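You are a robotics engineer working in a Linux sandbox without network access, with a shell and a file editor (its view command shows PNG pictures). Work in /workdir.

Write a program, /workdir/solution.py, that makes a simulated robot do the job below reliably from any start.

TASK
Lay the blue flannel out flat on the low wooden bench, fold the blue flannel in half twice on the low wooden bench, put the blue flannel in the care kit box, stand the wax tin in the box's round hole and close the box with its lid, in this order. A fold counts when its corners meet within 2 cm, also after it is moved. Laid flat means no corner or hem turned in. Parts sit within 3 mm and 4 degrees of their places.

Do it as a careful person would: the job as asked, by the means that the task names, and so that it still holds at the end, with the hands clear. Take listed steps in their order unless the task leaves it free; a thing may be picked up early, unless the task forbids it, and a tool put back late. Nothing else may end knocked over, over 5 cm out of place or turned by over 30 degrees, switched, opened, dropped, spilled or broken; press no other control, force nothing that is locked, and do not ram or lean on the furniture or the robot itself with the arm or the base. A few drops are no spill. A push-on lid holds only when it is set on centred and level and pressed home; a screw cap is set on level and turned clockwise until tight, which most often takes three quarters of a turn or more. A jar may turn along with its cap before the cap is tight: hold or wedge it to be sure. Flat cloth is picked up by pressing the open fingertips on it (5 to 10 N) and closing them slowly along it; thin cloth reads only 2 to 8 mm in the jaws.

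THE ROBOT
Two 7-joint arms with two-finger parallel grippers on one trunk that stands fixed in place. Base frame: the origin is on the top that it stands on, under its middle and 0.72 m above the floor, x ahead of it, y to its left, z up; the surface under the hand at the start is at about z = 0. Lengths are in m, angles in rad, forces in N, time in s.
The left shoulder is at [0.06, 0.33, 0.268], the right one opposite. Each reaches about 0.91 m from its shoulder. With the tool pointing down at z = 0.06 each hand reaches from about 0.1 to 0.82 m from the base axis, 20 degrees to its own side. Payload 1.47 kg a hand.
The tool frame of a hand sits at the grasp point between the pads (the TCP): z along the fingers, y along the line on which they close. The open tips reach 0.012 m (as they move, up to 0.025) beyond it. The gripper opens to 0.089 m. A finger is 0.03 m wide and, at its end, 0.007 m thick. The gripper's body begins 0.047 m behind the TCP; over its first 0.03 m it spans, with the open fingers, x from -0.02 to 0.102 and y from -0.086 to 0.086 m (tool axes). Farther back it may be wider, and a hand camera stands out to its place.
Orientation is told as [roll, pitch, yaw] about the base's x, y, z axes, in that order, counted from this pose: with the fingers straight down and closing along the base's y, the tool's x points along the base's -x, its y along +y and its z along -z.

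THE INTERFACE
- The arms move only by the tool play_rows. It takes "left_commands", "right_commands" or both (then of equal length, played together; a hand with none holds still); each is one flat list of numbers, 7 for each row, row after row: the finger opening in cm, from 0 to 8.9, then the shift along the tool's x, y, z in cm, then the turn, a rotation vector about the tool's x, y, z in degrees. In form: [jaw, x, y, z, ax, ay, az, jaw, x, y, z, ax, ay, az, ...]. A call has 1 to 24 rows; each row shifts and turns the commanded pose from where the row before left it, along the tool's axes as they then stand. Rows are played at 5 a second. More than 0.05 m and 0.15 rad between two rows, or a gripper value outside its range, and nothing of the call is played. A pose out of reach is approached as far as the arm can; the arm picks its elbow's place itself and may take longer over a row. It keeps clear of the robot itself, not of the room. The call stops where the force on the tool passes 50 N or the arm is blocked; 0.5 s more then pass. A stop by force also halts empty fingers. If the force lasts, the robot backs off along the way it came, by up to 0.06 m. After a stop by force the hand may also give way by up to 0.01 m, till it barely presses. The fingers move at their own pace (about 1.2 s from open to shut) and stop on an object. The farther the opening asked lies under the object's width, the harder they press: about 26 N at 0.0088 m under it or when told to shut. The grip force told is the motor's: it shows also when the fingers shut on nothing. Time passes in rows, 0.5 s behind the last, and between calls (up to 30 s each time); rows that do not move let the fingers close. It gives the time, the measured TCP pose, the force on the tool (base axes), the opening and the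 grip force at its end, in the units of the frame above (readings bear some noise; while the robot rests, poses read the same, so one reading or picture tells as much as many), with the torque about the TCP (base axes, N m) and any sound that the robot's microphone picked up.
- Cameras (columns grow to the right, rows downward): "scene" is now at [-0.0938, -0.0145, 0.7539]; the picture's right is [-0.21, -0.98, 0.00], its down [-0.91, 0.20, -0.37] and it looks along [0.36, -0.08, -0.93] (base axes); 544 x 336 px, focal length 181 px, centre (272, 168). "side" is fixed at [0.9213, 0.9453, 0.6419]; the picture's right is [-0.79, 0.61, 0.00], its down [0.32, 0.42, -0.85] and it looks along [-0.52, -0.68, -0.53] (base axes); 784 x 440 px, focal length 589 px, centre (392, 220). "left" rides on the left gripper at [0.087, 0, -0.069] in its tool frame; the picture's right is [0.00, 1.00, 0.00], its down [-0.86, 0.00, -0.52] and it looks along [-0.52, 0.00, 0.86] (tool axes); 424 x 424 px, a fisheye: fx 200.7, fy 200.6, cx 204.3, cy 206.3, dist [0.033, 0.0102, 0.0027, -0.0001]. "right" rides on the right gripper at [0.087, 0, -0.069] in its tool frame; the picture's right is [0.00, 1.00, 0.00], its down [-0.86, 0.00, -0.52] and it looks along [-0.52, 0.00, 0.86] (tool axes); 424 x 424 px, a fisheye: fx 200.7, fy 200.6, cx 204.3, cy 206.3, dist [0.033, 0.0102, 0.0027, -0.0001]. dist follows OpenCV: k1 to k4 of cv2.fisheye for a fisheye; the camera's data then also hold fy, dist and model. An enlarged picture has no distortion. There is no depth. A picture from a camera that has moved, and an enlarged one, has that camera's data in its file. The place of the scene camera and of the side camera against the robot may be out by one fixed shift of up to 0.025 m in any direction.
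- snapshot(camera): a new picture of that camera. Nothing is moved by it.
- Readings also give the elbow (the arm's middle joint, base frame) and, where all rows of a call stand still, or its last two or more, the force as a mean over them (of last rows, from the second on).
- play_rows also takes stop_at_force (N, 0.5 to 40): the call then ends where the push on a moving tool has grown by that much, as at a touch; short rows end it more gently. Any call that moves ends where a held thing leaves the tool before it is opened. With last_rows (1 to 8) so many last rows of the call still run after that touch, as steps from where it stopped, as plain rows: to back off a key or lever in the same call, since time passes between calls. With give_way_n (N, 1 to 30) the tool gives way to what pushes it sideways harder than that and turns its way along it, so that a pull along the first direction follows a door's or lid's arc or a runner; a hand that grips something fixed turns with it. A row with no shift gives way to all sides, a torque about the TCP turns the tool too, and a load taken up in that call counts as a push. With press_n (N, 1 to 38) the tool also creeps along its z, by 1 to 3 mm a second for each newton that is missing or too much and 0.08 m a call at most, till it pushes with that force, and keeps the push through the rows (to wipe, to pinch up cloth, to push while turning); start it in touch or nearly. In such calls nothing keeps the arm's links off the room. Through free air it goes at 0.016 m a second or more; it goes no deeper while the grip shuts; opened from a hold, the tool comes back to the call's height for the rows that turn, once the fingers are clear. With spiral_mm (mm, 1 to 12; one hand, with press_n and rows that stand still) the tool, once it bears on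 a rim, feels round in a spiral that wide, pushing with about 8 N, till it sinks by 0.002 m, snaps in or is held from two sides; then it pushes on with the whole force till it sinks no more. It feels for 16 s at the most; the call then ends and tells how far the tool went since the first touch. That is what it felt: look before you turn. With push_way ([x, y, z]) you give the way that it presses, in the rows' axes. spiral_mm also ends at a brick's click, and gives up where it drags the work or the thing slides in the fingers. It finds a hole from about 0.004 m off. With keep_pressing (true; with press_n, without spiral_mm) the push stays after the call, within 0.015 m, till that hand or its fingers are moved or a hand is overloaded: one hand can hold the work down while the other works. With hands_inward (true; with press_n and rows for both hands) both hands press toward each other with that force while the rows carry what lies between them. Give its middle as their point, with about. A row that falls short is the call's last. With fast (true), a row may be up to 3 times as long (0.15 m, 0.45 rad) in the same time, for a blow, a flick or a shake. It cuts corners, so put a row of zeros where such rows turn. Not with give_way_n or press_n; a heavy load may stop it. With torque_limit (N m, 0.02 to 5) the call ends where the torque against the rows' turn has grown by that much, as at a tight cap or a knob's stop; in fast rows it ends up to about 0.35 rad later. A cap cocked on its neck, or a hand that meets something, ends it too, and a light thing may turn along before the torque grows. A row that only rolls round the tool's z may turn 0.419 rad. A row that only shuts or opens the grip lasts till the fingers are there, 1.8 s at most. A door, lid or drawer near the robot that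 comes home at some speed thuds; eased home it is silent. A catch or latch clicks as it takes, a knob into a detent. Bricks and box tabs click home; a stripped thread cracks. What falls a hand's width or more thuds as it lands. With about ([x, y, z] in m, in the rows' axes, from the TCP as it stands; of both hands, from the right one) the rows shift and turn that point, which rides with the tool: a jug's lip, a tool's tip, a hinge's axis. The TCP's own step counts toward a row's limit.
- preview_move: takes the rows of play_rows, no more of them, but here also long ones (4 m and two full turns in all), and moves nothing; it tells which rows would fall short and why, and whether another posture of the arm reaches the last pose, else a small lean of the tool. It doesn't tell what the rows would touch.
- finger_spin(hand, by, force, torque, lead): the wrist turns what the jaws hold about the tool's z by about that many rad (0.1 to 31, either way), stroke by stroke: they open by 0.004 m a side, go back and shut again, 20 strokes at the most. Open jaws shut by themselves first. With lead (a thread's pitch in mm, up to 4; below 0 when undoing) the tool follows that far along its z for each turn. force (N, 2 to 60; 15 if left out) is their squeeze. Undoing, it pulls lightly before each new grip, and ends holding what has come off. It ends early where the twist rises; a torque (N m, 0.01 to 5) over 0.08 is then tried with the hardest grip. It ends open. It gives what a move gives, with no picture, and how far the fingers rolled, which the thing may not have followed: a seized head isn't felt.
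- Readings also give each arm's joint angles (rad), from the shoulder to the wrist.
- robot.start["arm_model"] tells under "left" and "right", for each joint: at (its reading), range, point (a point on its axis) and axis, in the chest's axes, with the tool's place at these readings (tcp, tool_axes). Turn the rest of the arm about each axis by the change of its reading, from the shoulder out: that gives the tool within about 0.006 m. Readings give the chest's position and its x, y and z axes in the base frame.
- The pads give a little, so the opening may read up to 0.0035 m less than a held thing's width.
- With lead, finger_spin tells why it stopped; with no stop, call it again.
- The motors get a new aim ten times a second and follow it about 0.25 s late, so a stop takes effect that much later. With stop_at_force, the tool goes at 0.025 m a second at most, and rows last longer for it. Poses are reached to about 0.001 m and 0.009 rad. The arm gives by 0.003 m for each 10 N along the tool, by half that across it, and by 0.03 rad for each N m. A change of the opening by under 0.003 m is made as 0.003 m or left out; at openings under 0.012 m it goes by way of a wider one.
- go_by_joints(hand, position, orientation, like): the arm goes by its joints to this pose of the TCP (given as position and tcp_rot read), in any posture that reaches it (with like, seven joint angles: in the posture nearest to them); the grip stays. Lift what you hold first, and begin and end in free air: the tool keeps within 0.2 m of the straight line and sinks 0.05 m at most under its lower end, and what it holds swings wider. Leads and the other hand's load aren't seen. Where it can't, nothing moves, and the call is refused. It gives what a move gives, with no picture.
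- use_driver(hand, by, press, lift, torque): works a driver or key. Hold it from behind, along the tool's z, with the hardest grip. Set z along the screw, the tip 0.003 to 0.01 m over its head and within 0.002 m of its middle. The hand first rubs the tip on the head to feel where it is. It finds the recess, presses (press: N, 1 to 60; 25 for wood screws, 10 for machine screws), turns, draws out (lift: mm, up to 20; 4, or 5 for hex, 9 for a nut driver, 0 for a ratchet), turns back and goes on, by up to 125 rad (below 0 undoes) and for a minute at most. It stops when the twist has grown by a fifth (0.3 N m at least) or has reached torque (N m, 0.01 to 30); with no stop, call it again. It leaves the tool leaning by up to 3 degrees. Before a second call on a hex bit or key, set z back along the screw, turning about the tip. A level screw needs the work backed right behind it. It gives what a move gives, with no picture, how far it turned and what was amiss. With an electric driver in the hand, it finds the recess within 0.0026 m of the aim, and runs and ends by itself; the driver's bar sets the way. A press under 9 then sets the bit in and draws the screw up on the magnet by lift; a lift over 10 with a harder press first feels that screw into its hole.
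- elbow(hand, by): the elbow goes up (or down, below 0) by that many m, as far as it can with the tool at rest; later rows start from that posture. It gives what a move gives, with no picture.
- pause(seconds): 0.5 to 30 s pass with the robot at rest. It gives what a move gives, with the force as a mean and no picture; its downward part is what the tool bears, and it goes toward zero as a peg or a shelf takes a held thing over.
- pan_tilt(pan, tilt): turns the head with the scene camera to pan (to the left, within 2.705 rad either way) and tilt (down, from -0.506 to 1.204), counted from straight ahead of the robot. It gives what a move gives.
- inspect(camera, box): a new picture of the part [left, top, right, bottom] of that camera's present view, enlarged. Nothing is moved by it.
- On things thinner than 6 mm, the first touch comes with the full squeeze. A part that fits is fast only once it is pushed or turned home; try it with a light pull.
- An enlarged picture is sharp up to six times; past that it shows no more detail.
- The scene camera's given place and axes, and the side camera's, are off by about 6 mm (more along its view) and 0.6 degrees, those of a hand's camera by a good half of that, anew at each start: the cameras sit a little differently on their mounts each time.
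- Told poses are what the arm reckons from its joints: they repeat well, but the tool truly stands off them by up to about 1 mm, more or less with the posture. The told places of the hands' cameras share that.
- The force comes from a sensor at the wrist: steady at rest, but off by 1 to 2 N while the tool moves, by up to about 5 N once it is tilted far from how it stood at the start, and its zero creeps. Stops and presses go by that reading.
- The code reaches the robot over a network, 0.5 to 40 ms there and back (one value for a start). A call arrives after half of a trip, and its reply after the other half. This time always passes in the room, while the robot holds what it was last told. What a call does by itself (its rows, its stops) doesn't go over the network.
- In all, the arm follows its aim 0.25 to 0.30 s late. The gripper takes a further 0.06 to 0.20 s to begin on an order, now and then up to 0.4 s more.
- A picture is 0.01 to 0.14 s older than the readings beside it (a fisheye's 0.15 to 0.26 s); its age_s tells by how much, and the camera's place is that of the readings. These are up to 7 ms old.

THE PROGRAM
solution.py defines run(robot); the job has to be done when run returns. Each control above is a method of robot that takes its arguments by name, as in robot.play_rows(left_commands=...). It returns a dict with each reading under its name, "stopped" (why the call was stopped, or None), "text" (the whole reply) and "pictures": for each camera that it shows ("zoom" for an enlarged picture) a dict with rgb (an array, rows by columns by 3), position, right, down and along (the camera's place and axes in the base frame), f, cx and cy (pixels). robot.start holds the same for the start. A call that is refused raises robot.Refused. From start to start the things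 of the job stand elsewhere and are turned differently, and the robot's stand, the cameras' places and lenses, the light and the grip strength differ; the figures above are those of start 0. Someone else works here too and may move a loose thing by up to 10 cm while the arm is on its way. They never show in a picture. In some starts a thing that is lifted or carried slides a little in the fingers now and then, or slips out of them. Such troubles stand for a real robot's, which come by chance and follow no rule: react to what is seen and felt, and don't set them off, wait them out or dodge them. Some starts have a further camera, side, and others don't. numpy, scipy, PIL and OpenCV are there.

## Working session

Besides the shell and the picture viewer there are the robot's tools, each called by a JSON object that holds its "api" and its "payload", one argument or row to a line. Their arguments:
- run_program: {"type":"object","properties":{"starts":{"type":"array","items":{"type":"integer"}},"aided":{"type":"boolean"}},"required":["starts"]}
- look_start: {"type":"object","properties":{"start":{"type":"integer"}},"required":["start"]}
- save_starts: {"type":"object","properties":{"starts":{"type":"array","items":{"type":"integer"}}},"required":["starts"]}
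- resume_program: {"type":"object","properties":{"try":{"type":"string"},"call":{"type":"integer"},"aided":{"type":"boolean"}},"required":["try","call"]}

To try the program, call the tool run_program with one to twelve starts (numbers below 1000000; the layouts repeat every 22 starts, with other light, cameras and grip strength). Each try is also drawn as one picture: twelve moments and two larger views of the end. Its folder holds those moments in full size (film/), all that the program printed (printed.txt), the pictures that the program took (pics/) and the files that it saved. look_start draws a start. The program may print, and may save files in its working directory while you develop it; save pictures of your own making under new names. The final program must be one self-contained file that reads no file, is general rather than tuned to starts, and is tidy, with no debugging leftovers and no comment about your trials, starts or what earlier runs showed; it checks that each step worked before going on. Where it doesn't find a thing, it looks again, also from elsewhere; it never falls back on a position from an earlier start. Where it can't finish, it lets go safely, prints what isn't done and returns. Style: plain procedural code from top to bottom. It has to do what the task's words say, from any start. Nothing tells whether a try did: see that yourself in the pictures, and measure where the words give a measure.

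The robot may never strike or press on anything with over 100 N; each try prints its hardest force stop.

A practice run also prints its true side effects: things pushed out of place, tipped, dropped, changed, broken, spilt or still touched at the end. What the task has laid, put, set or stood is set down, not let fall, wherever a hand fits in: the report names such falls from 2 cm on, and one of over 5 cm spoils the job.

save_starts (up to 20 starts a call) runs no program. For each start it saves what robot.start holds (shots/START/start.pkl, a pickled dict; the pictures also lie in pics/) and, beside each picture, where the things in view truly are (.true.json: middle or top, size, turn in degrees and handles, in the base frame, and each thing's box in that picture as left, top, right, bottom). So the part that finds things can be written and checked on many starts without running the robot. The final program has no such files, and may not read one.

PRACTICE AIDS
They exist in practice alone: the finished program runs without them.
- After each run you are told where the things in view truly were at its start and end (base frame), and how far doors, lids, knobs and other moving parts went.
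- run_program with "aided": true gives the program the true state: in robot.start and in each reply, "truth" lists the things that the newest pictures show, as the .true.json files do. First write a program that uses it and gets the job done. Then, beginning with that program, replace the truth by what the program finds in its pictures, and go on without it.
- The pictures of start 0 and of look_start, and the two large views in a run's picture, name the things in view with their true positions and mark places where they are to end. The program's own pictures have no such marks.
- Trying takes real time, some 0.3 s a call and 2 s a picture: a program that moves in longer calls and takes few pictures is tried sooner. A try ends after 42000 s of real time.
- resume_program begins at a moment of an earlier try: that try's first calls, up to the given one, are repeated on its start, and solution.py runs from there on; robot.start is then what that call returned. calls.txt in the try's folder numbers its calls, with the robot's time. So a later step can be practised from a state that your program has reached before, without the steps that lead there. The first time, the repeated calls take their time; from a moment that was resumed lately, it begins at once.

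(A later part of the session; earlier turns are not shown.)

View /tmp/a.png

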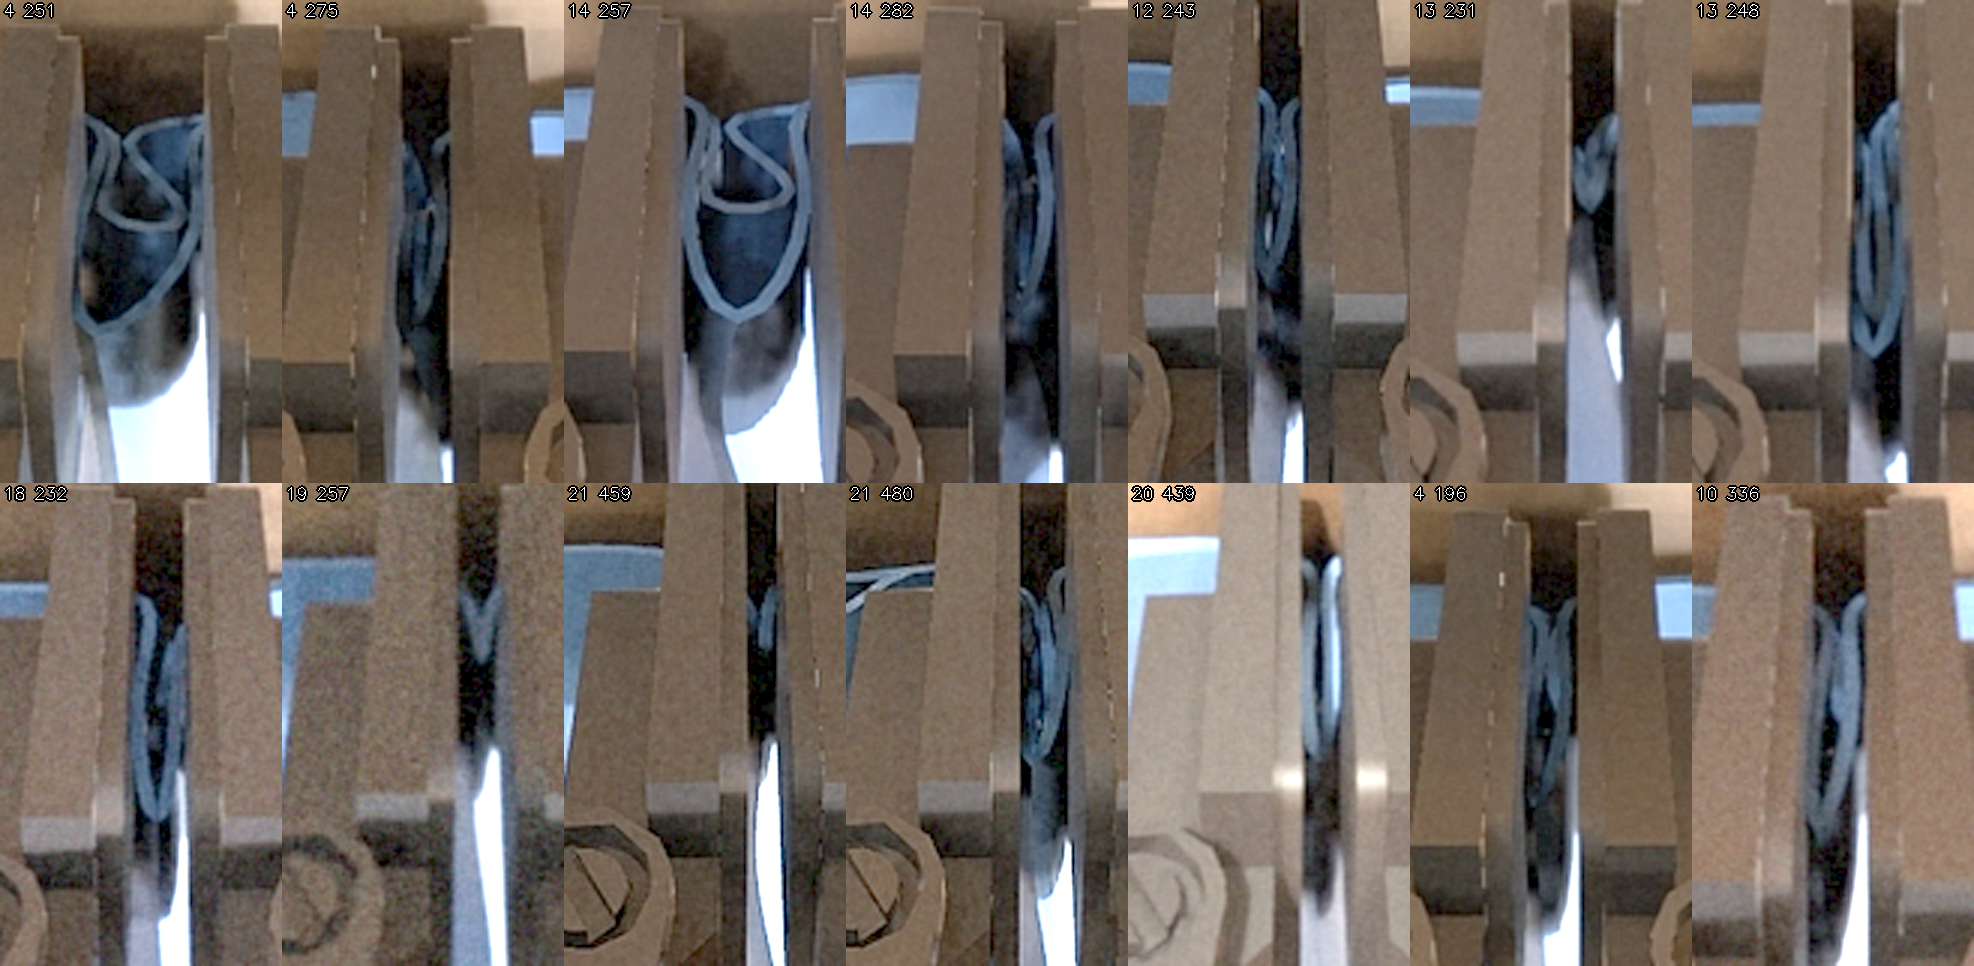

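```bash
cd /workdir; ls; wc -l src/*.py; ls runs | tail -30
```

```text
build.py
cfeat.py
cfit.py
corners028.pkl
cornerset.py
cpair.py
cs.py
curl.py
cview.py
dev.py
ed.py
f2err.py
flatf.py
folderr.py
foldf.py
geo.py
gripv.py
heapv.py
inhand.py
lab.sh
lay.py
lidh.py
m.py
mkresume.py
mock.py
ov.py
pairf.py
phase.py
pics
raw.py
runs
second.py
seq.py
shear.py
shots
solution.py
src
src_027
src_028
src_029
src_032
src_033
src_037
st.sh
start0
strokez.py
t_fold.py
tinf.py
tipd.py
tipe.py
tipf.py
tipg.py
tools_ov.py
tops.py
v
zoomg.py
    90 src/base.py
   530 src/clothact.py
   197 src/clothvis.py
   118 src/devlog.py
    45 src/e1.py
    30 src/e2.py
   108 src/e3.py
    20 src/e4.py
   155 src/e5.py
    92 src/e6.py
    26 src/e7.py
   130 src/find.py
    24 src/head.py
    28 src/l1.py
    44 src/l2.py
    34 src/l3.py
    86 src/l4.py
    73 src/l5.py
   310 src/motion.py
   149 src/plan.py
   213 src/rigid.py
   176 src/rigidact.py
    10 src/state.py
   125 src/vis.py
  2813 total
033_start7
033_start8
033_start9
034_start4
035_start4
036_start4
037_start0
037_start1
037_start10
037_start11
037_start2
037_start3
037_start4
037_start5
037_start6
037_start7
037_start8
037_start9
038_start12
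038_start13
038_start14
038_start15
038_start16
038_start17
038_start18
038_start19
038_start20
038_start21
038_start4
038_start5
```

```bash
cd /workdir; cat src/clothact.py
```

```text
# ---------------------------------------------------------------- gripping the flannel

def come_down(grips):
    """From above onto the flannel, ready to stop at anything hard."""
    must(move({hand: changed(grip, z=0.05) for hand, grip in grips.items()}, jaw_step=0.02))
    if move(grips, step=0.01, stop_at_force=12):
        must(move(grips, step=0.005, stop_at_force=12))


def squeeze(tracks, press):
    """Presses the open fingertips on the cloth and shuts them along it."""
    if play({hand: track[:1] * 2 + track for hand, track in tracks.items()}, press_n=press):
        play({hand: [changed(measured(hand), jaw=min(p[6], width(hand))) for p in track] for hand, track in tracks.items()}, press_n=press)
    for _ in range(2):
        if min(ROBOT[hand + "_grasp_force"] for hand in tracks) < 15:
            call("pause", seconds=0.6)
    note_bite(tracks)


def pinch(hand, grip):
    come_down({hand: grip})
    squeeze({hand: list(np.linspace(grip, changed(grip, jaw=0), 5))}, 7)


def with_opening(p, jaw):
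    """The pose with another opening and the fingertips as high as before: wide open, the fingers reach less far."""
    return np.r_[p[:3] + tool_axes(p)[:, 2] * np.interp(jaw, (0.04, 0.06, 0.075, OPEN), (0, 0.004, 0.008, 0.013)), p[3:6], jaw]


def levelled(grips):
    """Presses the open fingertips on the cloth; returns the grips rolled so that both fingers of each hand bear alike."""
    free = {hand: np.array(ROBOT[hand + "_torque"]) for hand in grips}
    for _ in range(2):
        play({hand: [with_opening(grip, grip[6])] * 4 for hand, grip in grips.items()}, press_n=7)
        twist = {hand: (ROBOT[hand + "_torque"] - free[hand])[:2] @ heading(grip[3]) for hand, grip in grips.items()}
        log("twist", twist)
        grips = {hand: tipped(grip, -left_of(heading(grip[3])), 0.04 * twist[hand]) for hand, grip in grips.items()}
    return grips


def gather(grips):
    """Pushes the flannel up into a ridge between the fingertips."""
    come_down({hand: with_opening(grip, grip[6]) for hand, grip in grips.items()})
    rows = round(max(grip[6] for grip in grips.values()) / 0.01)
    squeeze({hand: [with_opening(grip, jaw) for jaw in (*np.linspace(grip[6], 0.013, rows), 0)] for hand, grip in levelled(grips).items()}, 7)


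def scoop(hand, grip, inward):
    """One finger holds the layers down while the other pushes their edge up against it."""
    jaws = list(np.arange(grip[6], 0.0125, -0.005)) + [0.0, 0.0]
    shut = [0.0] + [grip[6] - max(jaw, 0.007) for jaw in jaws[:-1]]
    come_down({hand: grip})
    squeeze({hand: [changed(grip, xy=grip[:2] + inward * by / 2, jaw=jaw) for jaw, by in zip(jaws, shut)]}, 8)


def let_go(hands, opening=0.04, press=3):
    """Opens the fingers while they press, which flattens what they held, and draws the hands up."""
    jaws = [0, 0, 0, *np.linspace(0.0133, opening, round(opening / 0.013))]
    play({hand: [with_opening(measured(hand), jaw) for jaw in jaws] for hand in hands}, press_n=press)
    up = {hand: [changed(measured(hand), z=0.035, jaw=opening), leaned(hand, changed(measured(hand), z=0.1, jaw=opening, toward=(0, 0)))] for hand in hands}
    if move(up, step=[0.015, 0.04]):
        must(move(up, step=[0.015, 0.04]))


def free_hands():
    """Sets down whatever the hands hold, opens them and raises them, away from the other arm's shoulder."""
    for hand in sorted(HANDS, key=lambda hand: np.linalg.norm(measured(hand)[:2] - SHOULDER[other(hand)])):
        if holds(hand) and not holds(other(hand)):
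            move({hand: changed(measured(hand), z=0.007)}, step=0.02, stop_at_force=5)
        if JAW[hand] == 0:
            move({hand: changed(measured(hand), jaw=width(hand) + 0.025)}, rest=2)
        p = measured(hand)
        out = p[:2] - SHOULDER[other(hand)]
        if p[2] < 0.09 or np.linalg.norm(out) < 0.22:
            clear = changed(p, xy=p[:2] + unit(out) * max(0.26 - np.linalg.norm(out), 0), z=max(p[2], 0.12), toward=(0, 0))
            move({hand: leaned(hand, clear)}, step=0.02, stop_at_force=20)


# ---------------------------------------------------------------- laying the flannel flat
# A corner has its point, its two hems, and a side: which of them leads to the corner that the other hand takes.

def carried(p, pivot, to, turn):
    """A pose after the flannel has been turned about the pivot and brought with it to another place."""
    return np.r_[to + spun(p[:2] - pivot, turn), p[2], p[3] + turn, spun(p[4:6], turn), p[6]]


def carried_corner(corner, to):
    """A gripped corner as it lies when the hand has gone on to another pose."""
    grip, turn = corner["grip"], to[3] - corner["grip"][3]
    return dict(corner, grip=to, point=to[:2] + spun(corner["point"] - grip[:2], turn), hems=spun(corner["hems"], turn))


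def with_grip(corner, misses):
    """The corner with a grip across a hem, the outer finger just off the cloth and the inner one clear of folds. After a
    miss it is the other hem, after more the bite is wider."""
    side, wider = corner["side"], 0.01 * min(misses // 2, 2)
    side ^= int(corner["runs"][1 - side] < min(40, corner["runs"][side])) ^ misses % 2
    hem = corner["hems"][side]
    return dict(corner, grip=pose(corner["point"] + 0.013 * hem + (V["inset"] + wider / 2) * left_of(hem) * (1 - 2 * side), 0.007, angle_of(hem), 0.04 + wider))


def dragged(hand, corner, anchor):
    """The hand's pose when it has dragged a gripped corner away from the anchor."""
    end = drag_end(hand, anchor, corner["grip"][:2])
    return pose(end, 0.02, corner["grip"][3] + wrap(angle_of(anchor - end) - angle_of(corner["hems"].sum(0))), 0)


def spread_plan(corners, first, held):
    """The paths of both hands till the flannel lies at the work place, or None. The first hand brings its corner to held
    before the other takes its own."""
    trailing = 1 - 2 * corners["right"]["side"]
    centre, along = work_place(trailing)
    back = trailing * left_of(along)
    line = centre - back * (SIDE / 2 - 0.012)
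    taken = {**corners, first: carried_corner(corners[first], held)}
    across = unit(taken["left"]["grip"][:2] - taken["right"]["grip"][:2])
    paths = {}
    for hand, sign in zip(HANDS, (1, -1)):
        grip, hem = taken[hand]["grip"], taken[hand]["hems"][taken[hand]["side"]]
        yaw = grip[3] + wrap(angle_of(-sign * across) - angle_of(hem)) + wrap(angle_of(along) - angle_of(across))
        taking = [corners[hand]["grip"], held, held] if hand == first else [changed(grip, z=ABSENT), changed(grip, z=0.1), grip]
        paths[hand] = taking + [changed(grip, xy=grip[:2] - 0.008 * sign * across, z=0.12, jaw=0),
                                pose(line + 0.36 * back + 0.115 * sign * along, 0.275, yaw, 0), pose(line + 0.135 * sign * along, 0.01, yaw, 0)]
    paths = best_turns(paths)
    return paths and {"paths": paths, "centre": centre, "along": along, "back": back, "line": line}


def take_corner(hand, grip):
    """Tells whether the fingers got a sound bite."""
    travel({hand: changed(grip, z=0.1)})
    pinch(hand, grip)
    if 0.0018 < width(hand) < 0.012:
        return True
    let_go([hand], grip[6])
    return False


def first_corner(view, misses):
    """Chooses two neighbouring corners. Returns the hand that takes the surer one, the corners, the plan, and whether the
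    second has to be looked for again once the first has been pulled."""
    found, outline = corners_around("left", view["outline"])
    lid_gaps = point_gaps(outline, footprint("lid"))
    under_lid = lid_gaps.min() < 0.012
    for doubt, a, b in neighbours(found, outline)[:8]:
        for corners in sorted(({"left": a, "right": b}, {"left": b, "right": a}), key=lambda c: -pair_room(c["left"]["point"], c["right"]["point"])):
            corners = {hand: with_grip(corner, misses) for hand, corner in corners.items()}
            room = {hand: min(finger_room(corner["grip"]) - 0.002, reach_room(hand, corner["point"], 0.04) + 0.02) for hand, corner in corners.items()}
            first = min(HANDS, key=lambda hand: corners[hand]["doubt"] + 100 * (room[hand] < 0) + 3.5 * (hand == "right")
                        + 8 * (under_lid and np.linalg.norm(corners[hand]["point"] - outline[lid_gaps.argmin()]) < 0.12))
            if room[first] < 0 or corners[first]["doubt"] > 4.5:
                continue
            grip, away = corners[first]["grip"], corners[first]["grip"][:2] - corners[other(first)]["grip"][:2]
            if not under_lid and room[other(first)] > 0 and doubt < 6.5 and pair_room(corners["left"]["point"], corners["right"]["point"]) > -0.06:
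                for pull in np.maximum(np.array([0.14, 0.18, 0.21, 0.24]) - np.linalg.norm(away), 0):
                    held = changed(grip, xy=grip[:2] + unit(away) * pull, z=0.012, jaw=0)
                    plan = finger_room(held) > 0 and spread_plan(corners, first, held)
                    if plan:
                        note_pair(corners, first, held)
                        return first, corners, plan, pull > 0.045
            tail = lid_gaps.argmin() if under_lid else np.linalg.norm(outline - grip[:2], axis=1).argmax()
            held = dragged(first, corners[first], outline[tail])
            moved = carried_corner(corners[first], held)
            hem = unit(moved["hems"].sum(0) + moved["hems"][moved["side"]])
            corners[other(first)] = with_grip({"point": moved["point"] + 0.28 * hem, "hems": np.array([-hem, -hem]), "runs": (0, 0), "side": 1 - moved["side"]}, 0)
            plan = spread_plan(corners, first, held)
            log("pair", doubt, first, corners, held, bool(plan))
            if plan:
                note_pair(corners, first, held)
                return first, corners, plan, True
    raise Trouble("no corner can be taken")


def second_corner(first, corner, near, misses):
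    """Looks with the free hand for the neighbour of the corner that the first hand holds."""
    hand, choices = other(first), []
    for found, side in product(corners_around(hand, rectangle(near, 0, (0.21, 0.21)))[0], (0, 1)):
        chord = corner["point"] - found["point"]
        misfit = max(np.linalg.norm(chord) - 0.305, 0) * 200 + max(0.23 - np.linalg.norm(chord), 0) * 20 + 2.5 * (1 - found["hems"][side] @ unit(chord))
        choices.append((found["doubt"] + misfit + 10 * min(np.linalg.norm(found["point"] - near), 0.1) + (side == corner["side"]), dict(found, side=side)))
    for (doubt, found), more in product(sorted(choices, key=lambda choice: choice[0]), (0, 1)):
        if doubt < 8 and np.linalg.norm(corner["point"] - found["point"]) > 0.12:
            corners = {first: dict(corner, side=1 - found["side"]), hand: with_grip(found, misses + more)}
            plan = finger_room(corners[hand]["grip"]) > 0.002 and reach_room(hand, found["point"], 0.04) > -0.02 and spread_plan(corners, first, corner["grip"])
            log("second", doubt, corners[hand], bool(plan))
            if plan:
                note_pair(corners, first, corner["grip"])
                return corners, plan
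    raise Trouble("no second corner can be taken")


def trail(hand, end):
    """Lays what hangs from one hand out in a line, from above the anchor to the end."""
    must(move({hand: [leaned(hand, changed(end, xy=hanging_anchor(hand), z=0.3)), end]}, step=0.035))
    AT["flannel"] = (hanging_anchor(hand) + end[:2]) / 2


def hanging_anchor(hand):
    return work_place(-1)[0] + np.array([0.04, -0.17] if hand == "left" else [0.0, 0.19])


def pull_taut(plan):
    """Moves the raised hands apart till the hem between them pulls; returns half their distance."""
    tops, along = {hand: path[4] for hand, path in plan["paths"].items()}, plan["along"]
    middle, pulls = (tops["left"][:2] + tops["right"][:2]) / 2, []
    for half in (0.11, 0.119, 0.125, 0.129, 0.132, 0.135, 0.1375, 0.14, 0.1425):
        must(move({hand: leaned(hand, changed(tops[hand], xy=middle + sign * along * half)) for hand, sign in zip(HANDS, (1, -1))}))
        pulls.append((np.array(ROBOT["right_wrist_force"]) - ROBOT["left_wrist_force"])[:2] @ along / 2)
        if pulls[-1] > min(pulls[0], 0.3) + 0.6:
            break
    log("span", 2 * half, np.round(pulls, 2))
    STAT.append("span%.0f" % (2000 * half))
    return half - 0.002 * (pulls[-1] > 2)


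def lay_out(plan):
    """Lifts the flannel by the two corners held and lays it down, its lower hem grazing the bench so that it trails."""
    paths, along, back = plan["paths"], plan["along"], plan["back"]
    must(move({hand: path[3] for hand, path in paths.items()}, step=0.025))
    if not all(map(holds, HANDS)):
        raise Trouble("a corner slipped out of the fingers")
    half = pull_taut(plan)
    spy("taut", np.r_[plan["line"] + 0.3 * back, 0.15], 0.32)
    must(move({hand: [leaned(hand, changed(paths[hand][5], xy=plan["line"] + back * behind + sign * along * half, z=z))
                      for behind, z in ((0.22, 0.237), (0.03, 0.022), (0, 0.007))] for hand, sign in zip(HANDS, (1, -1))}, step=0.03))
    let_go(HANDS)
    AT["flannel"] = plan["centre"]


def spread(view, misses):
    """Takes the flannel by two neighbouring corners and lays it out. Where one slips, the other is kept."""
    first, corners, plan, look_again = first_corner(view, misses)
    path = plan["paths"][first]
    corner, near, misses = dict(corners[first], grip=path[0]), corners[other(first)]["point"], 0
    if not take_corner(first, path[0]):
        return False
    must(move({first: [changed(p, z=0.012 + 0.018 * look_again, jaw=0) for p in path[:2]] + [path[1]]}, step=0.025))
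    for _ in range(4):
        if look_again:
            corners, plan = second_corner(first, carried_corner(corner, measured(first)), near, misses)
        hand, look_again, corner = other(first), True, dict(corner, side=corners[first]["side"])
        corners = {first: corner, hand: dict(corners[hand], grip=plan["paths"][hand][2])}
        near = corners[hand]["point"]
        if not take_corner(hand, corners[hand]["grip"]):
            misses += 1
            continue
        try:
            lay_out(plan)
            return True
        except Trouble:
            STAT.append("slip")
            if holds("left") == holds("right"):
                raise
        first = "left" if holds("left") else "right"
        corner = corners[first]
        move({other(first): leaned(other(first), changed(measured(other(first)), z=max(measured(other(first))[2], 0.12), jaw=0.04))})
        travel({})
        end = dragged(first, carried_corner(corner, measured(first)), hanging_anchor(first))
        end[3] = within_turn(first, end[:2], end[3])
        trail(first, end)
        near = end[:2] + 0.26 * unit(hanging_anchor(first) - end[:2])
    raise Trouble("the flannel would not spread")


def shake_out(view):
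    """Lifts the flannel by its top layer, so that its folds fall open, and lays it down in a line. It is taken near its
    outline, or in the middle if it is drawn out already."""
    spots = view["points"][cv2.distanceTransform(view["mask"], cv2.DIST_L2, 3) > 18][::7, :2]
    gaps = np.array([point_gaps(spots, thing) for thing in things()])
    gaps[0] = np.abs(gaps[0] + WALL / 2)
    room = np.minimum(gaps.min(0) - 0.035, 0.75 - np.linalg.norm(spots - SHOULDER["left"], axis=1))
    outward = np.sign(0.18 - cv2.minEnclosingCircle(view["outline"].astype(np.float32))[1])
    spot = spots[(outward * np.linalg.norm(spots - view["centre"], axis=1) + 10 * np.minimum(room, 0)).argmax()]
    grip = best_turn("left", leaned("left", pose(spot, 0.01, angle_of(spot - view["centre"]), 0.036)))
    travel({"left": changed(grip, z=0.1)})
    pinch("left", grip)
    if not holds("left"):
        raise Trouble("the fingers caught nothing")
    must(move({"left": leaned("left", changed(grip, z=0.2, jaw=0))}, step=0.03))
    anchor = hanging_anchor("left")
    end = drag_end("left", anchor, anchor)
    yaw = within_turn("left", end, grip[3])
    must(move({"left": leaned("left", pose((anchor + end) / 2, 0.41, yaw, 0))}, rest=4))
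    trail("left", pose(end, 0.008, yaw, 0))
    let_go(["left"])


def stroke(paths, press):
    """Glides the shut fingertips of both hands over the flannel, which lays over what stands up, then presses and draws
    them on. Tells whether they had room to."""
    paths = all(paths.values()) and best_turns(paths)
    if not paths:
        return False
    travel({hand: leaned(hand, changed(path[0], z=0.08)) for hand, path in paths.items()})
    come_down({hand: path[0] for hand, path in paths.items()})
    must(move({hand: path[1] for hand, path in paths.items()}, step=0.008))
    play({hand: [path[1]] * 3 + list(np.linspace(path[1], path[2], 7)) for hand, path in paths.items()}, press_n=press)
    must(move({hand: [changed(measured(hand), z=0.04), leaned(hand, changed(measured(hand), z=0.1, jaw=0.04))] for hand in HANDS}))
    return True


def free_stretch(hand, start, way, length, glide=0):
    """Where a stroke comes down, glide millimetres before its start, and the ends of as much of it as there is room for; or None."""
    stops = [leaned(hand, pose(start + 0.001 * k * way, 0.005, angle_of(way) + np.pi / 2, 0)) for k in range(-glide, round(1000 * length) + 1)]
    stops = stops[:np.cumprod([finger_room(p) > 0.002 and reach_room(hand, p[:2], 0.06) > 0 for p in stops]).sum()]
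    return stops and [changed(stops[0], z=0.007), stops[:glide + 1][-1], stops[-1]]


def smooth(view, done):
    """Strokes the two corners of a hem outward: of the shortest hem, and the next time of the opposite one. done holds
    the ways that the stroked hems faced."""
    corners = corners_of(view)
    lengths, outward = side_lengths(corners), [-left_of(unit(side)) for side in np.roll(corners, -1, 0) - corners]
    for k in np.argsort(outward @ done[-1] if len(done) % 2 else lengths):
        ends, paths = max(corners[[[k, (k + 1) % 4], [(k + 1) % 4, k]]], key=lambda ends: pair_room(*ends)), {}
        for hand, (end, far) in zip(HANDS, (ends, ends[::-1])):
            diagonal = unit(end - corners.mean(0))
            paths[hand] = free_stretch(hand, end - V["start"] * diagonal, unit(diagonal + V["hemward"] * unit(end - far)), 0.028 + 0.6 * (SIDE - lengths[k]), 30)
        if stroke(paths, 4):
            STAT.append("hem%.0f " % (1000 * lengths[k]) + "/".join("%s%s:%.0f" % (h[0], corner_name(e), 1000 * np.linalg.norm(paths[h][2][:2] - paths[h][1][:2])) for h, e in zip(HANDS, ends)))
            return done.append(outward[k])
    raise Trouble("no hem can be stroked")


def skew(view):
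    """By how much the diagonal from the first corner is longer than the other."""
    corners = corners_of(view)
    return np.linalg.norm(corners[0] - corners[2]) - np.linalg.norm(corners[1] - corners[3])


def diagonal_turn(view):
    """The direction of the diagonal from the first corner as a doubled angle, so that the other diagonal has the opposite one."""
    corners = corners_of(view)
    return heading(2 * angle_of(corners[0] - corners[2]))


def square_up(view, excess):
    """Stretches the diagonal that is too short: cloth gives on the bias, and the corners of a skewed square don't meet in a fold."""
    corners, k, pull = corners_of(view), int(excess > 0), abs(excess) / 3.1 + 0.0035
    for inset in (0.045, 0.065, 0.085):
        for ends in sorted(corners[[[k, k + 2], [k + 2, k]]], key=lambda ends: -pair_room(*ends)):
            ways = [unit(end - corners.mean(0)) for end in ends]
            if stroke({hand: free_stretch(hand, end - inset * way, way, pull) for hand, end, way in zip(HANDS, ends, ways)}, 5):
                STAT.append("diag %s%s in%.0f pull%.1f" % (corner_name(ends[0]), corner_name(ends[1]), 1000 * inset, 1000 * pull))
                return
    raise Trouble("the flannel can't be pulled square")


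# ---------------------------------------------------------------- folding the flannel

def tipped(p, way, angle):
    """The pose with the wrist tipped along way about the fingertips."""
    return pose_of(p[:3], Rot.from_rotvec(np.r_[left_of(way) * angle, 0]).as_matrix() @ tool_axes(p), p[3], p[6])


def leave_crease(hands, way, ahead, rise, opening):
    """Opens the fingers backward and draws the hands away forward, so that the crease lies down."""
    paths = {}
    for hand in hands:
        p = changed(measured(hand), jaw=0.016)
        closing = tool_axes(p)[:, 1]
        p[:3] -= 0.004 * closing * np.sign(closing[:2] @ way)
        away = changed(p, xy=p[:2] + ahead * way, z=p[2] + rise, jaw=opening)
        paths[hand] = [p, away, leaned(hand, changed(away, z=0.1, toward=(0, 0)))]
    must(move({hand: path[0] for hand, path in paths.items()}, rest=2))
    must(move({hand: path[1:] for hand, path in paths.items()}, step=[0.008, 0.03]))


def fold(grips, take, thick, tip, bias, outlook, creases):
    """Takes the flannel on the line of the fold, lifts it till both halves hang, and lays them down together with the
    hands tipped forward. The lower half goes round the outside of the bend and needs more length, so the grips lie a bias
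    toward the upper. creases: the ways that the creases face which the flannel has already."""
    opening = grips["left"][6]
    hang = (SIDE - opening) / 2
    landing = ((hang + 0.08, hang + 0.029, 0), (hang - 0.01, hang - 0.015, 0.3 * tip), (0.025, 0.019 + thick, tip), (0, 0.008 + thick, tip))
    middle, way, turn = landing_place(grips, landing, outlook)
    grips = {hand: changed(grip, xy=grip[:2] - bias * spun(way, -turn)) for hand, grip in grips.items()}
    pivot, crease, paths = (grips["left"][:2] + grips["right"][:2]) / 2, middle + crease_ahead(grips) * way, {}
    share = next((share for share in (1, 0.8, 0.6, 0.4, 0.2) if all(
        within_reach(hand, tipped(carried(grip, pivot, crease + 0.035 * way, turn), way, share * landing[-1][2])) for hand, grip in grips.items())), 0)
    STAT.append("way%.0f turn%.0f tip%.2f" % (np.degrees(angle_of(way)), np.degrees(turn), share * landing[-1][2]))
    for hand, grip in grips.items():
        down = [tipped(changed(carried(grip, pivot, crease - behind * way, turn), z=z, jaw=0), way, share * tip) for behind, z, tip in landing]
        top = changed(grip, z=down[0][2], jaw=0)
        path = np.array([top, carried(top, pivot, (pivot + crease - landing[0][0] * way) / 2, turn / 2)] + down)
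        paths[hand] = np.vstack([grip, path])
    paths = best_turns(paths)
    if paths is None:
        raise Trouble("the hands have no room to fold")
    log("fold paths", paths, way_gap(paths["left"], paths["right"]))
    travel({hand: changed(path[0], z=0.1) for hand, path in paths.items()})
    take({hand: path[0] for hand, path in paths.items()})
    spy("fold pinched", np.r_[pivot, 0.02], 0.17)
    AT["flannel"], AT["creases"] = middle, [spun(known, turn) for known in creases] + [way]
    must(move({hand: path[1:4] for hand, path in paths.items()}, step=0.025, rest=2))
    note_bite(paths)
    spy("fold top", np.mean([path[3][:3] for path in paths.values()], 0) - [0, 0, 0.08], 0.2)
    must(move({hand: path[4:] for hand, path in paths.items()}, step=0.02))
    spy("fold landed", np.r_[middle, 0.01], 0.18)
    leave_crease(HANDS, way, opening / 2 + 0.013, 0.006, 0.036)


def take_single(grips):
    gather(grips)
    note_gather(grips)
    if not all(0.0015 < width(hand) < 0.008 for hand in HANDS):
        let_go(HANDS, grips["left"][6], 7)
        raise Trouble("the fingers got a poor bite")


def take_double(grips, hem_hand):
    """Gathers both layers; a bite that is too thin holds only one, and one that is too thick is wedged and won't hold."""
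    for opening in V["opens"]:
        grips = {hand: changed(grip, jaw=opening) for hand, grip in grips.items()}
        STAT.append("\n   g%.0f" % (1000 * opening))
        gather(grips)
        note_gather(grips, hem_hand)
        if 0.0034 < width(hem_hand) < V["most"] and width(other(hem_hand)) > 0.003:
            return
        let_go(HANDS, opening, 7)
    raise Trouble("the fingers got a poor bite")


def fold_first(view):
    corners = corners_of(view)
    mids = (corners + np.roll(corners, -1, 0)) / 2
    k = max(range(4), key=lambda k: pair_room(mids[k], mids[k - 2]))
    along, grips = unit(mids[k] - mids[k - 2]), {}
    for hand, mid, sign in zip(HANDS, (mids[k], mids[k - 2]), (1, -1)):
        choices = [pose(mid - sign * inset * along, 0.007, angle_of(along), 0.045) for inset in (0.012, 0.02, 0.028, 0.036)]
        grips[hand] = max(choices, key=lambda grip: min(finger_room(grip), 0.006))
    fold(grips, take_single, 0.0015, 0.35, V["bias1"], before_second, [])


def edge_toward(view, out, shift=0):
    """The middle of the side of the folded flannel that faces about this way, on its very edge, and the side's normal."""
    corners = corners_of(view)
    sides = np.roll(corners, -1, 0) - corners
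    k = cross(out, sides / side_lengths(corners)[:, None]).argmax()
    mid, out = corners[k] + sides[k] / 2 + shift, -left_of(unit(sides[k]))
    d = view["outline"] - mid
    near = (np.abs(cross(out, d)) < 0.02) & (np.abs(d @ out) < 0.04)
    return mid + out * np.median(d[near] @ out), out


def fold_second(view):
    crease, hem = (edge_toward(view, sign * AT["creases"][0])[0] for sign in (1, -1))
    middle, across = (crease + hem) / 2, unit(hem - crease)
    hem_hand = "left" if second_room(middle, across) > second_room(middle, -across) else "right"
    STAT.append("hem %s" % hem_hand[0])
    grips = {hem_hand: pose(hem - 0.003 * across, 0.008, angle_of(-across), V["opens"][0]),
             other(hem_hand): pose(crease + 0.017 * across, 0.012, angle_of(across), V["opens"][0], -0.25 * across)}
    fold(grips, lambda grips: take_double(grips, hem_hand), 0.0034, V["tip"], V["bias2"], before_box, AT["creases"][:1])


def into_box(view):
    """Takes the folded flannel by its last crease and draws it low over the box's near wall onto the felt."""
    crease, out = edge_toward(view, AT["creases"][1])
    aside = -np.sign(left_of(out) @ AT["creases"][0]) * 0.015
    point, (felt, forward) = crease + aside * left_of(out), way_into_box()
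    grip = pose(point - (V["inside"] - 0.01) / 2 * out, 0.01, angle_of(out) + np.pi / 2, V["inside"] + 0.01, 0.07 * out)
    held = changed(grip, xy=point - 0.02 * out, z=0.04, jaw=0, toward=(0, 0))
    yaw = grip[3] + wrap(angle_of(forward) - angle_of(out))
    over = [leaned("left", pose(felt + aside * left_of(forward) + ahead * forward, z, yaw, 0))
            for ahead, z in ((-0.17, 0.035), (-0.135, 0.07), (-0.07, 0.07), (0.01, 0.05), (0.055, 0.016))]
    path = best_turn("left", [grip, held] + over)
    travel({"left": changed(path[0], z=0.1)})
    scoop("left", path[0], -out)
    must(move({"left": path[1]}, step=0.015, rest=2))
    note_bite(["left"])
    spy("scoop lifted", np.r_[point - 0.04 * out, 0.02], 0.12)
    if not holds("left"):
        raise Trouble("the fingers caught nothing")
    AT["flannel"], AT["creases"] = felt, [spun(way, yaw - grip[3]) for way in AT["creases"]]
    must(move({"left": path[2:]}, step=0.02))
    note_bite(["left"])
    spy("box landed", np.r_[felt, 0.03], 0.16)
    leave_crease(["left"], forward, 0.02, 0.025, 0.026)


def lies_in_box(view):
    return inside(rectangle(way_into_box()[0], AT["box"][2], (0.2, 0.2)), view["outline"]) > -0.003


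def pack_flannel():
    """Looks at the flannel and does the next thing that it needs, till it lies in the box, folded twice."""
    folds, expected, failures, spreads, misses, stroked, pulls, grain, upset = -1, -1, 0, 0, 0, [], 0, np.zeros(2), False
    while ROBOT["clock"] < V["limit"] + 30 * expected:
        try:
            if upset:
                free_hands()
                find_things(sweep(0))
            view, upset = see_flannel((0.39, 0.39, 0.33, 0.26)[expected + 1]), False
            shown = folds_shown(view, len(stroked) > 2)
            cloth_stat(shown, view)
            note_stack(view, expected)
            if shown is None or shown > expected or (shown == 0 and len(stroked) < 2) or (shown == folds and failures > 3):
                shown = -1
            failures *= shown == folds
            folds, expected = shown, shown + 1
            grain = grain * bool(stroked) + skew(view) * diagonal_turn(view) * (pulls == 0)
            excess = skew(view) - V["aim"] * np.sign(grain @ diagonal_turn(view))
            if folds == 0 and abs(excess) > 0.003 + 0.001 * pulls and pulls < 3:
                pulls, expected = pulls + 1, 0
                square_up(view, excess)
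            elif folds == 0:
                spreads = 1
                fold_first(view)
            elif folds == 1:
                spreads, stroked, pulls = 2, [], 0
                fold_second(view)
            elif folds == 2:
                expected = 2
                locate("box")
                if lies_in_box(view):
                    return
                into_box(view)
            elif view["area"] > (0.95 if stroked else 0.8) * SIDE**2 and squarely(view) and len(stroked) < 5 and failures < 2:
                smooth(view, stroked)
            elif spreads > (1 if view["area"] < 0.62 * SIDE**2 else 4) or misses > 4 or point_gaps(view["outline"], footprint("box")).min() < -0.02:
                spreads, misses, stroked, pulls = 0, 0, [], 0
                STAT.append("shake")
                shake_out(view)
            else:
                spreads, stroked, pulls = spreads + 1, [], 0
                spreads, misses, failures = (spreads, 0, 0) if spread(view, misses) else (spreads - 1, misses + 1, 0)
        except Trouble as trouble:
            note_trouble(trouble)
            failures, upset = failures + 1, True
    raise Trouble("the flannel would not lie as it should")
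```

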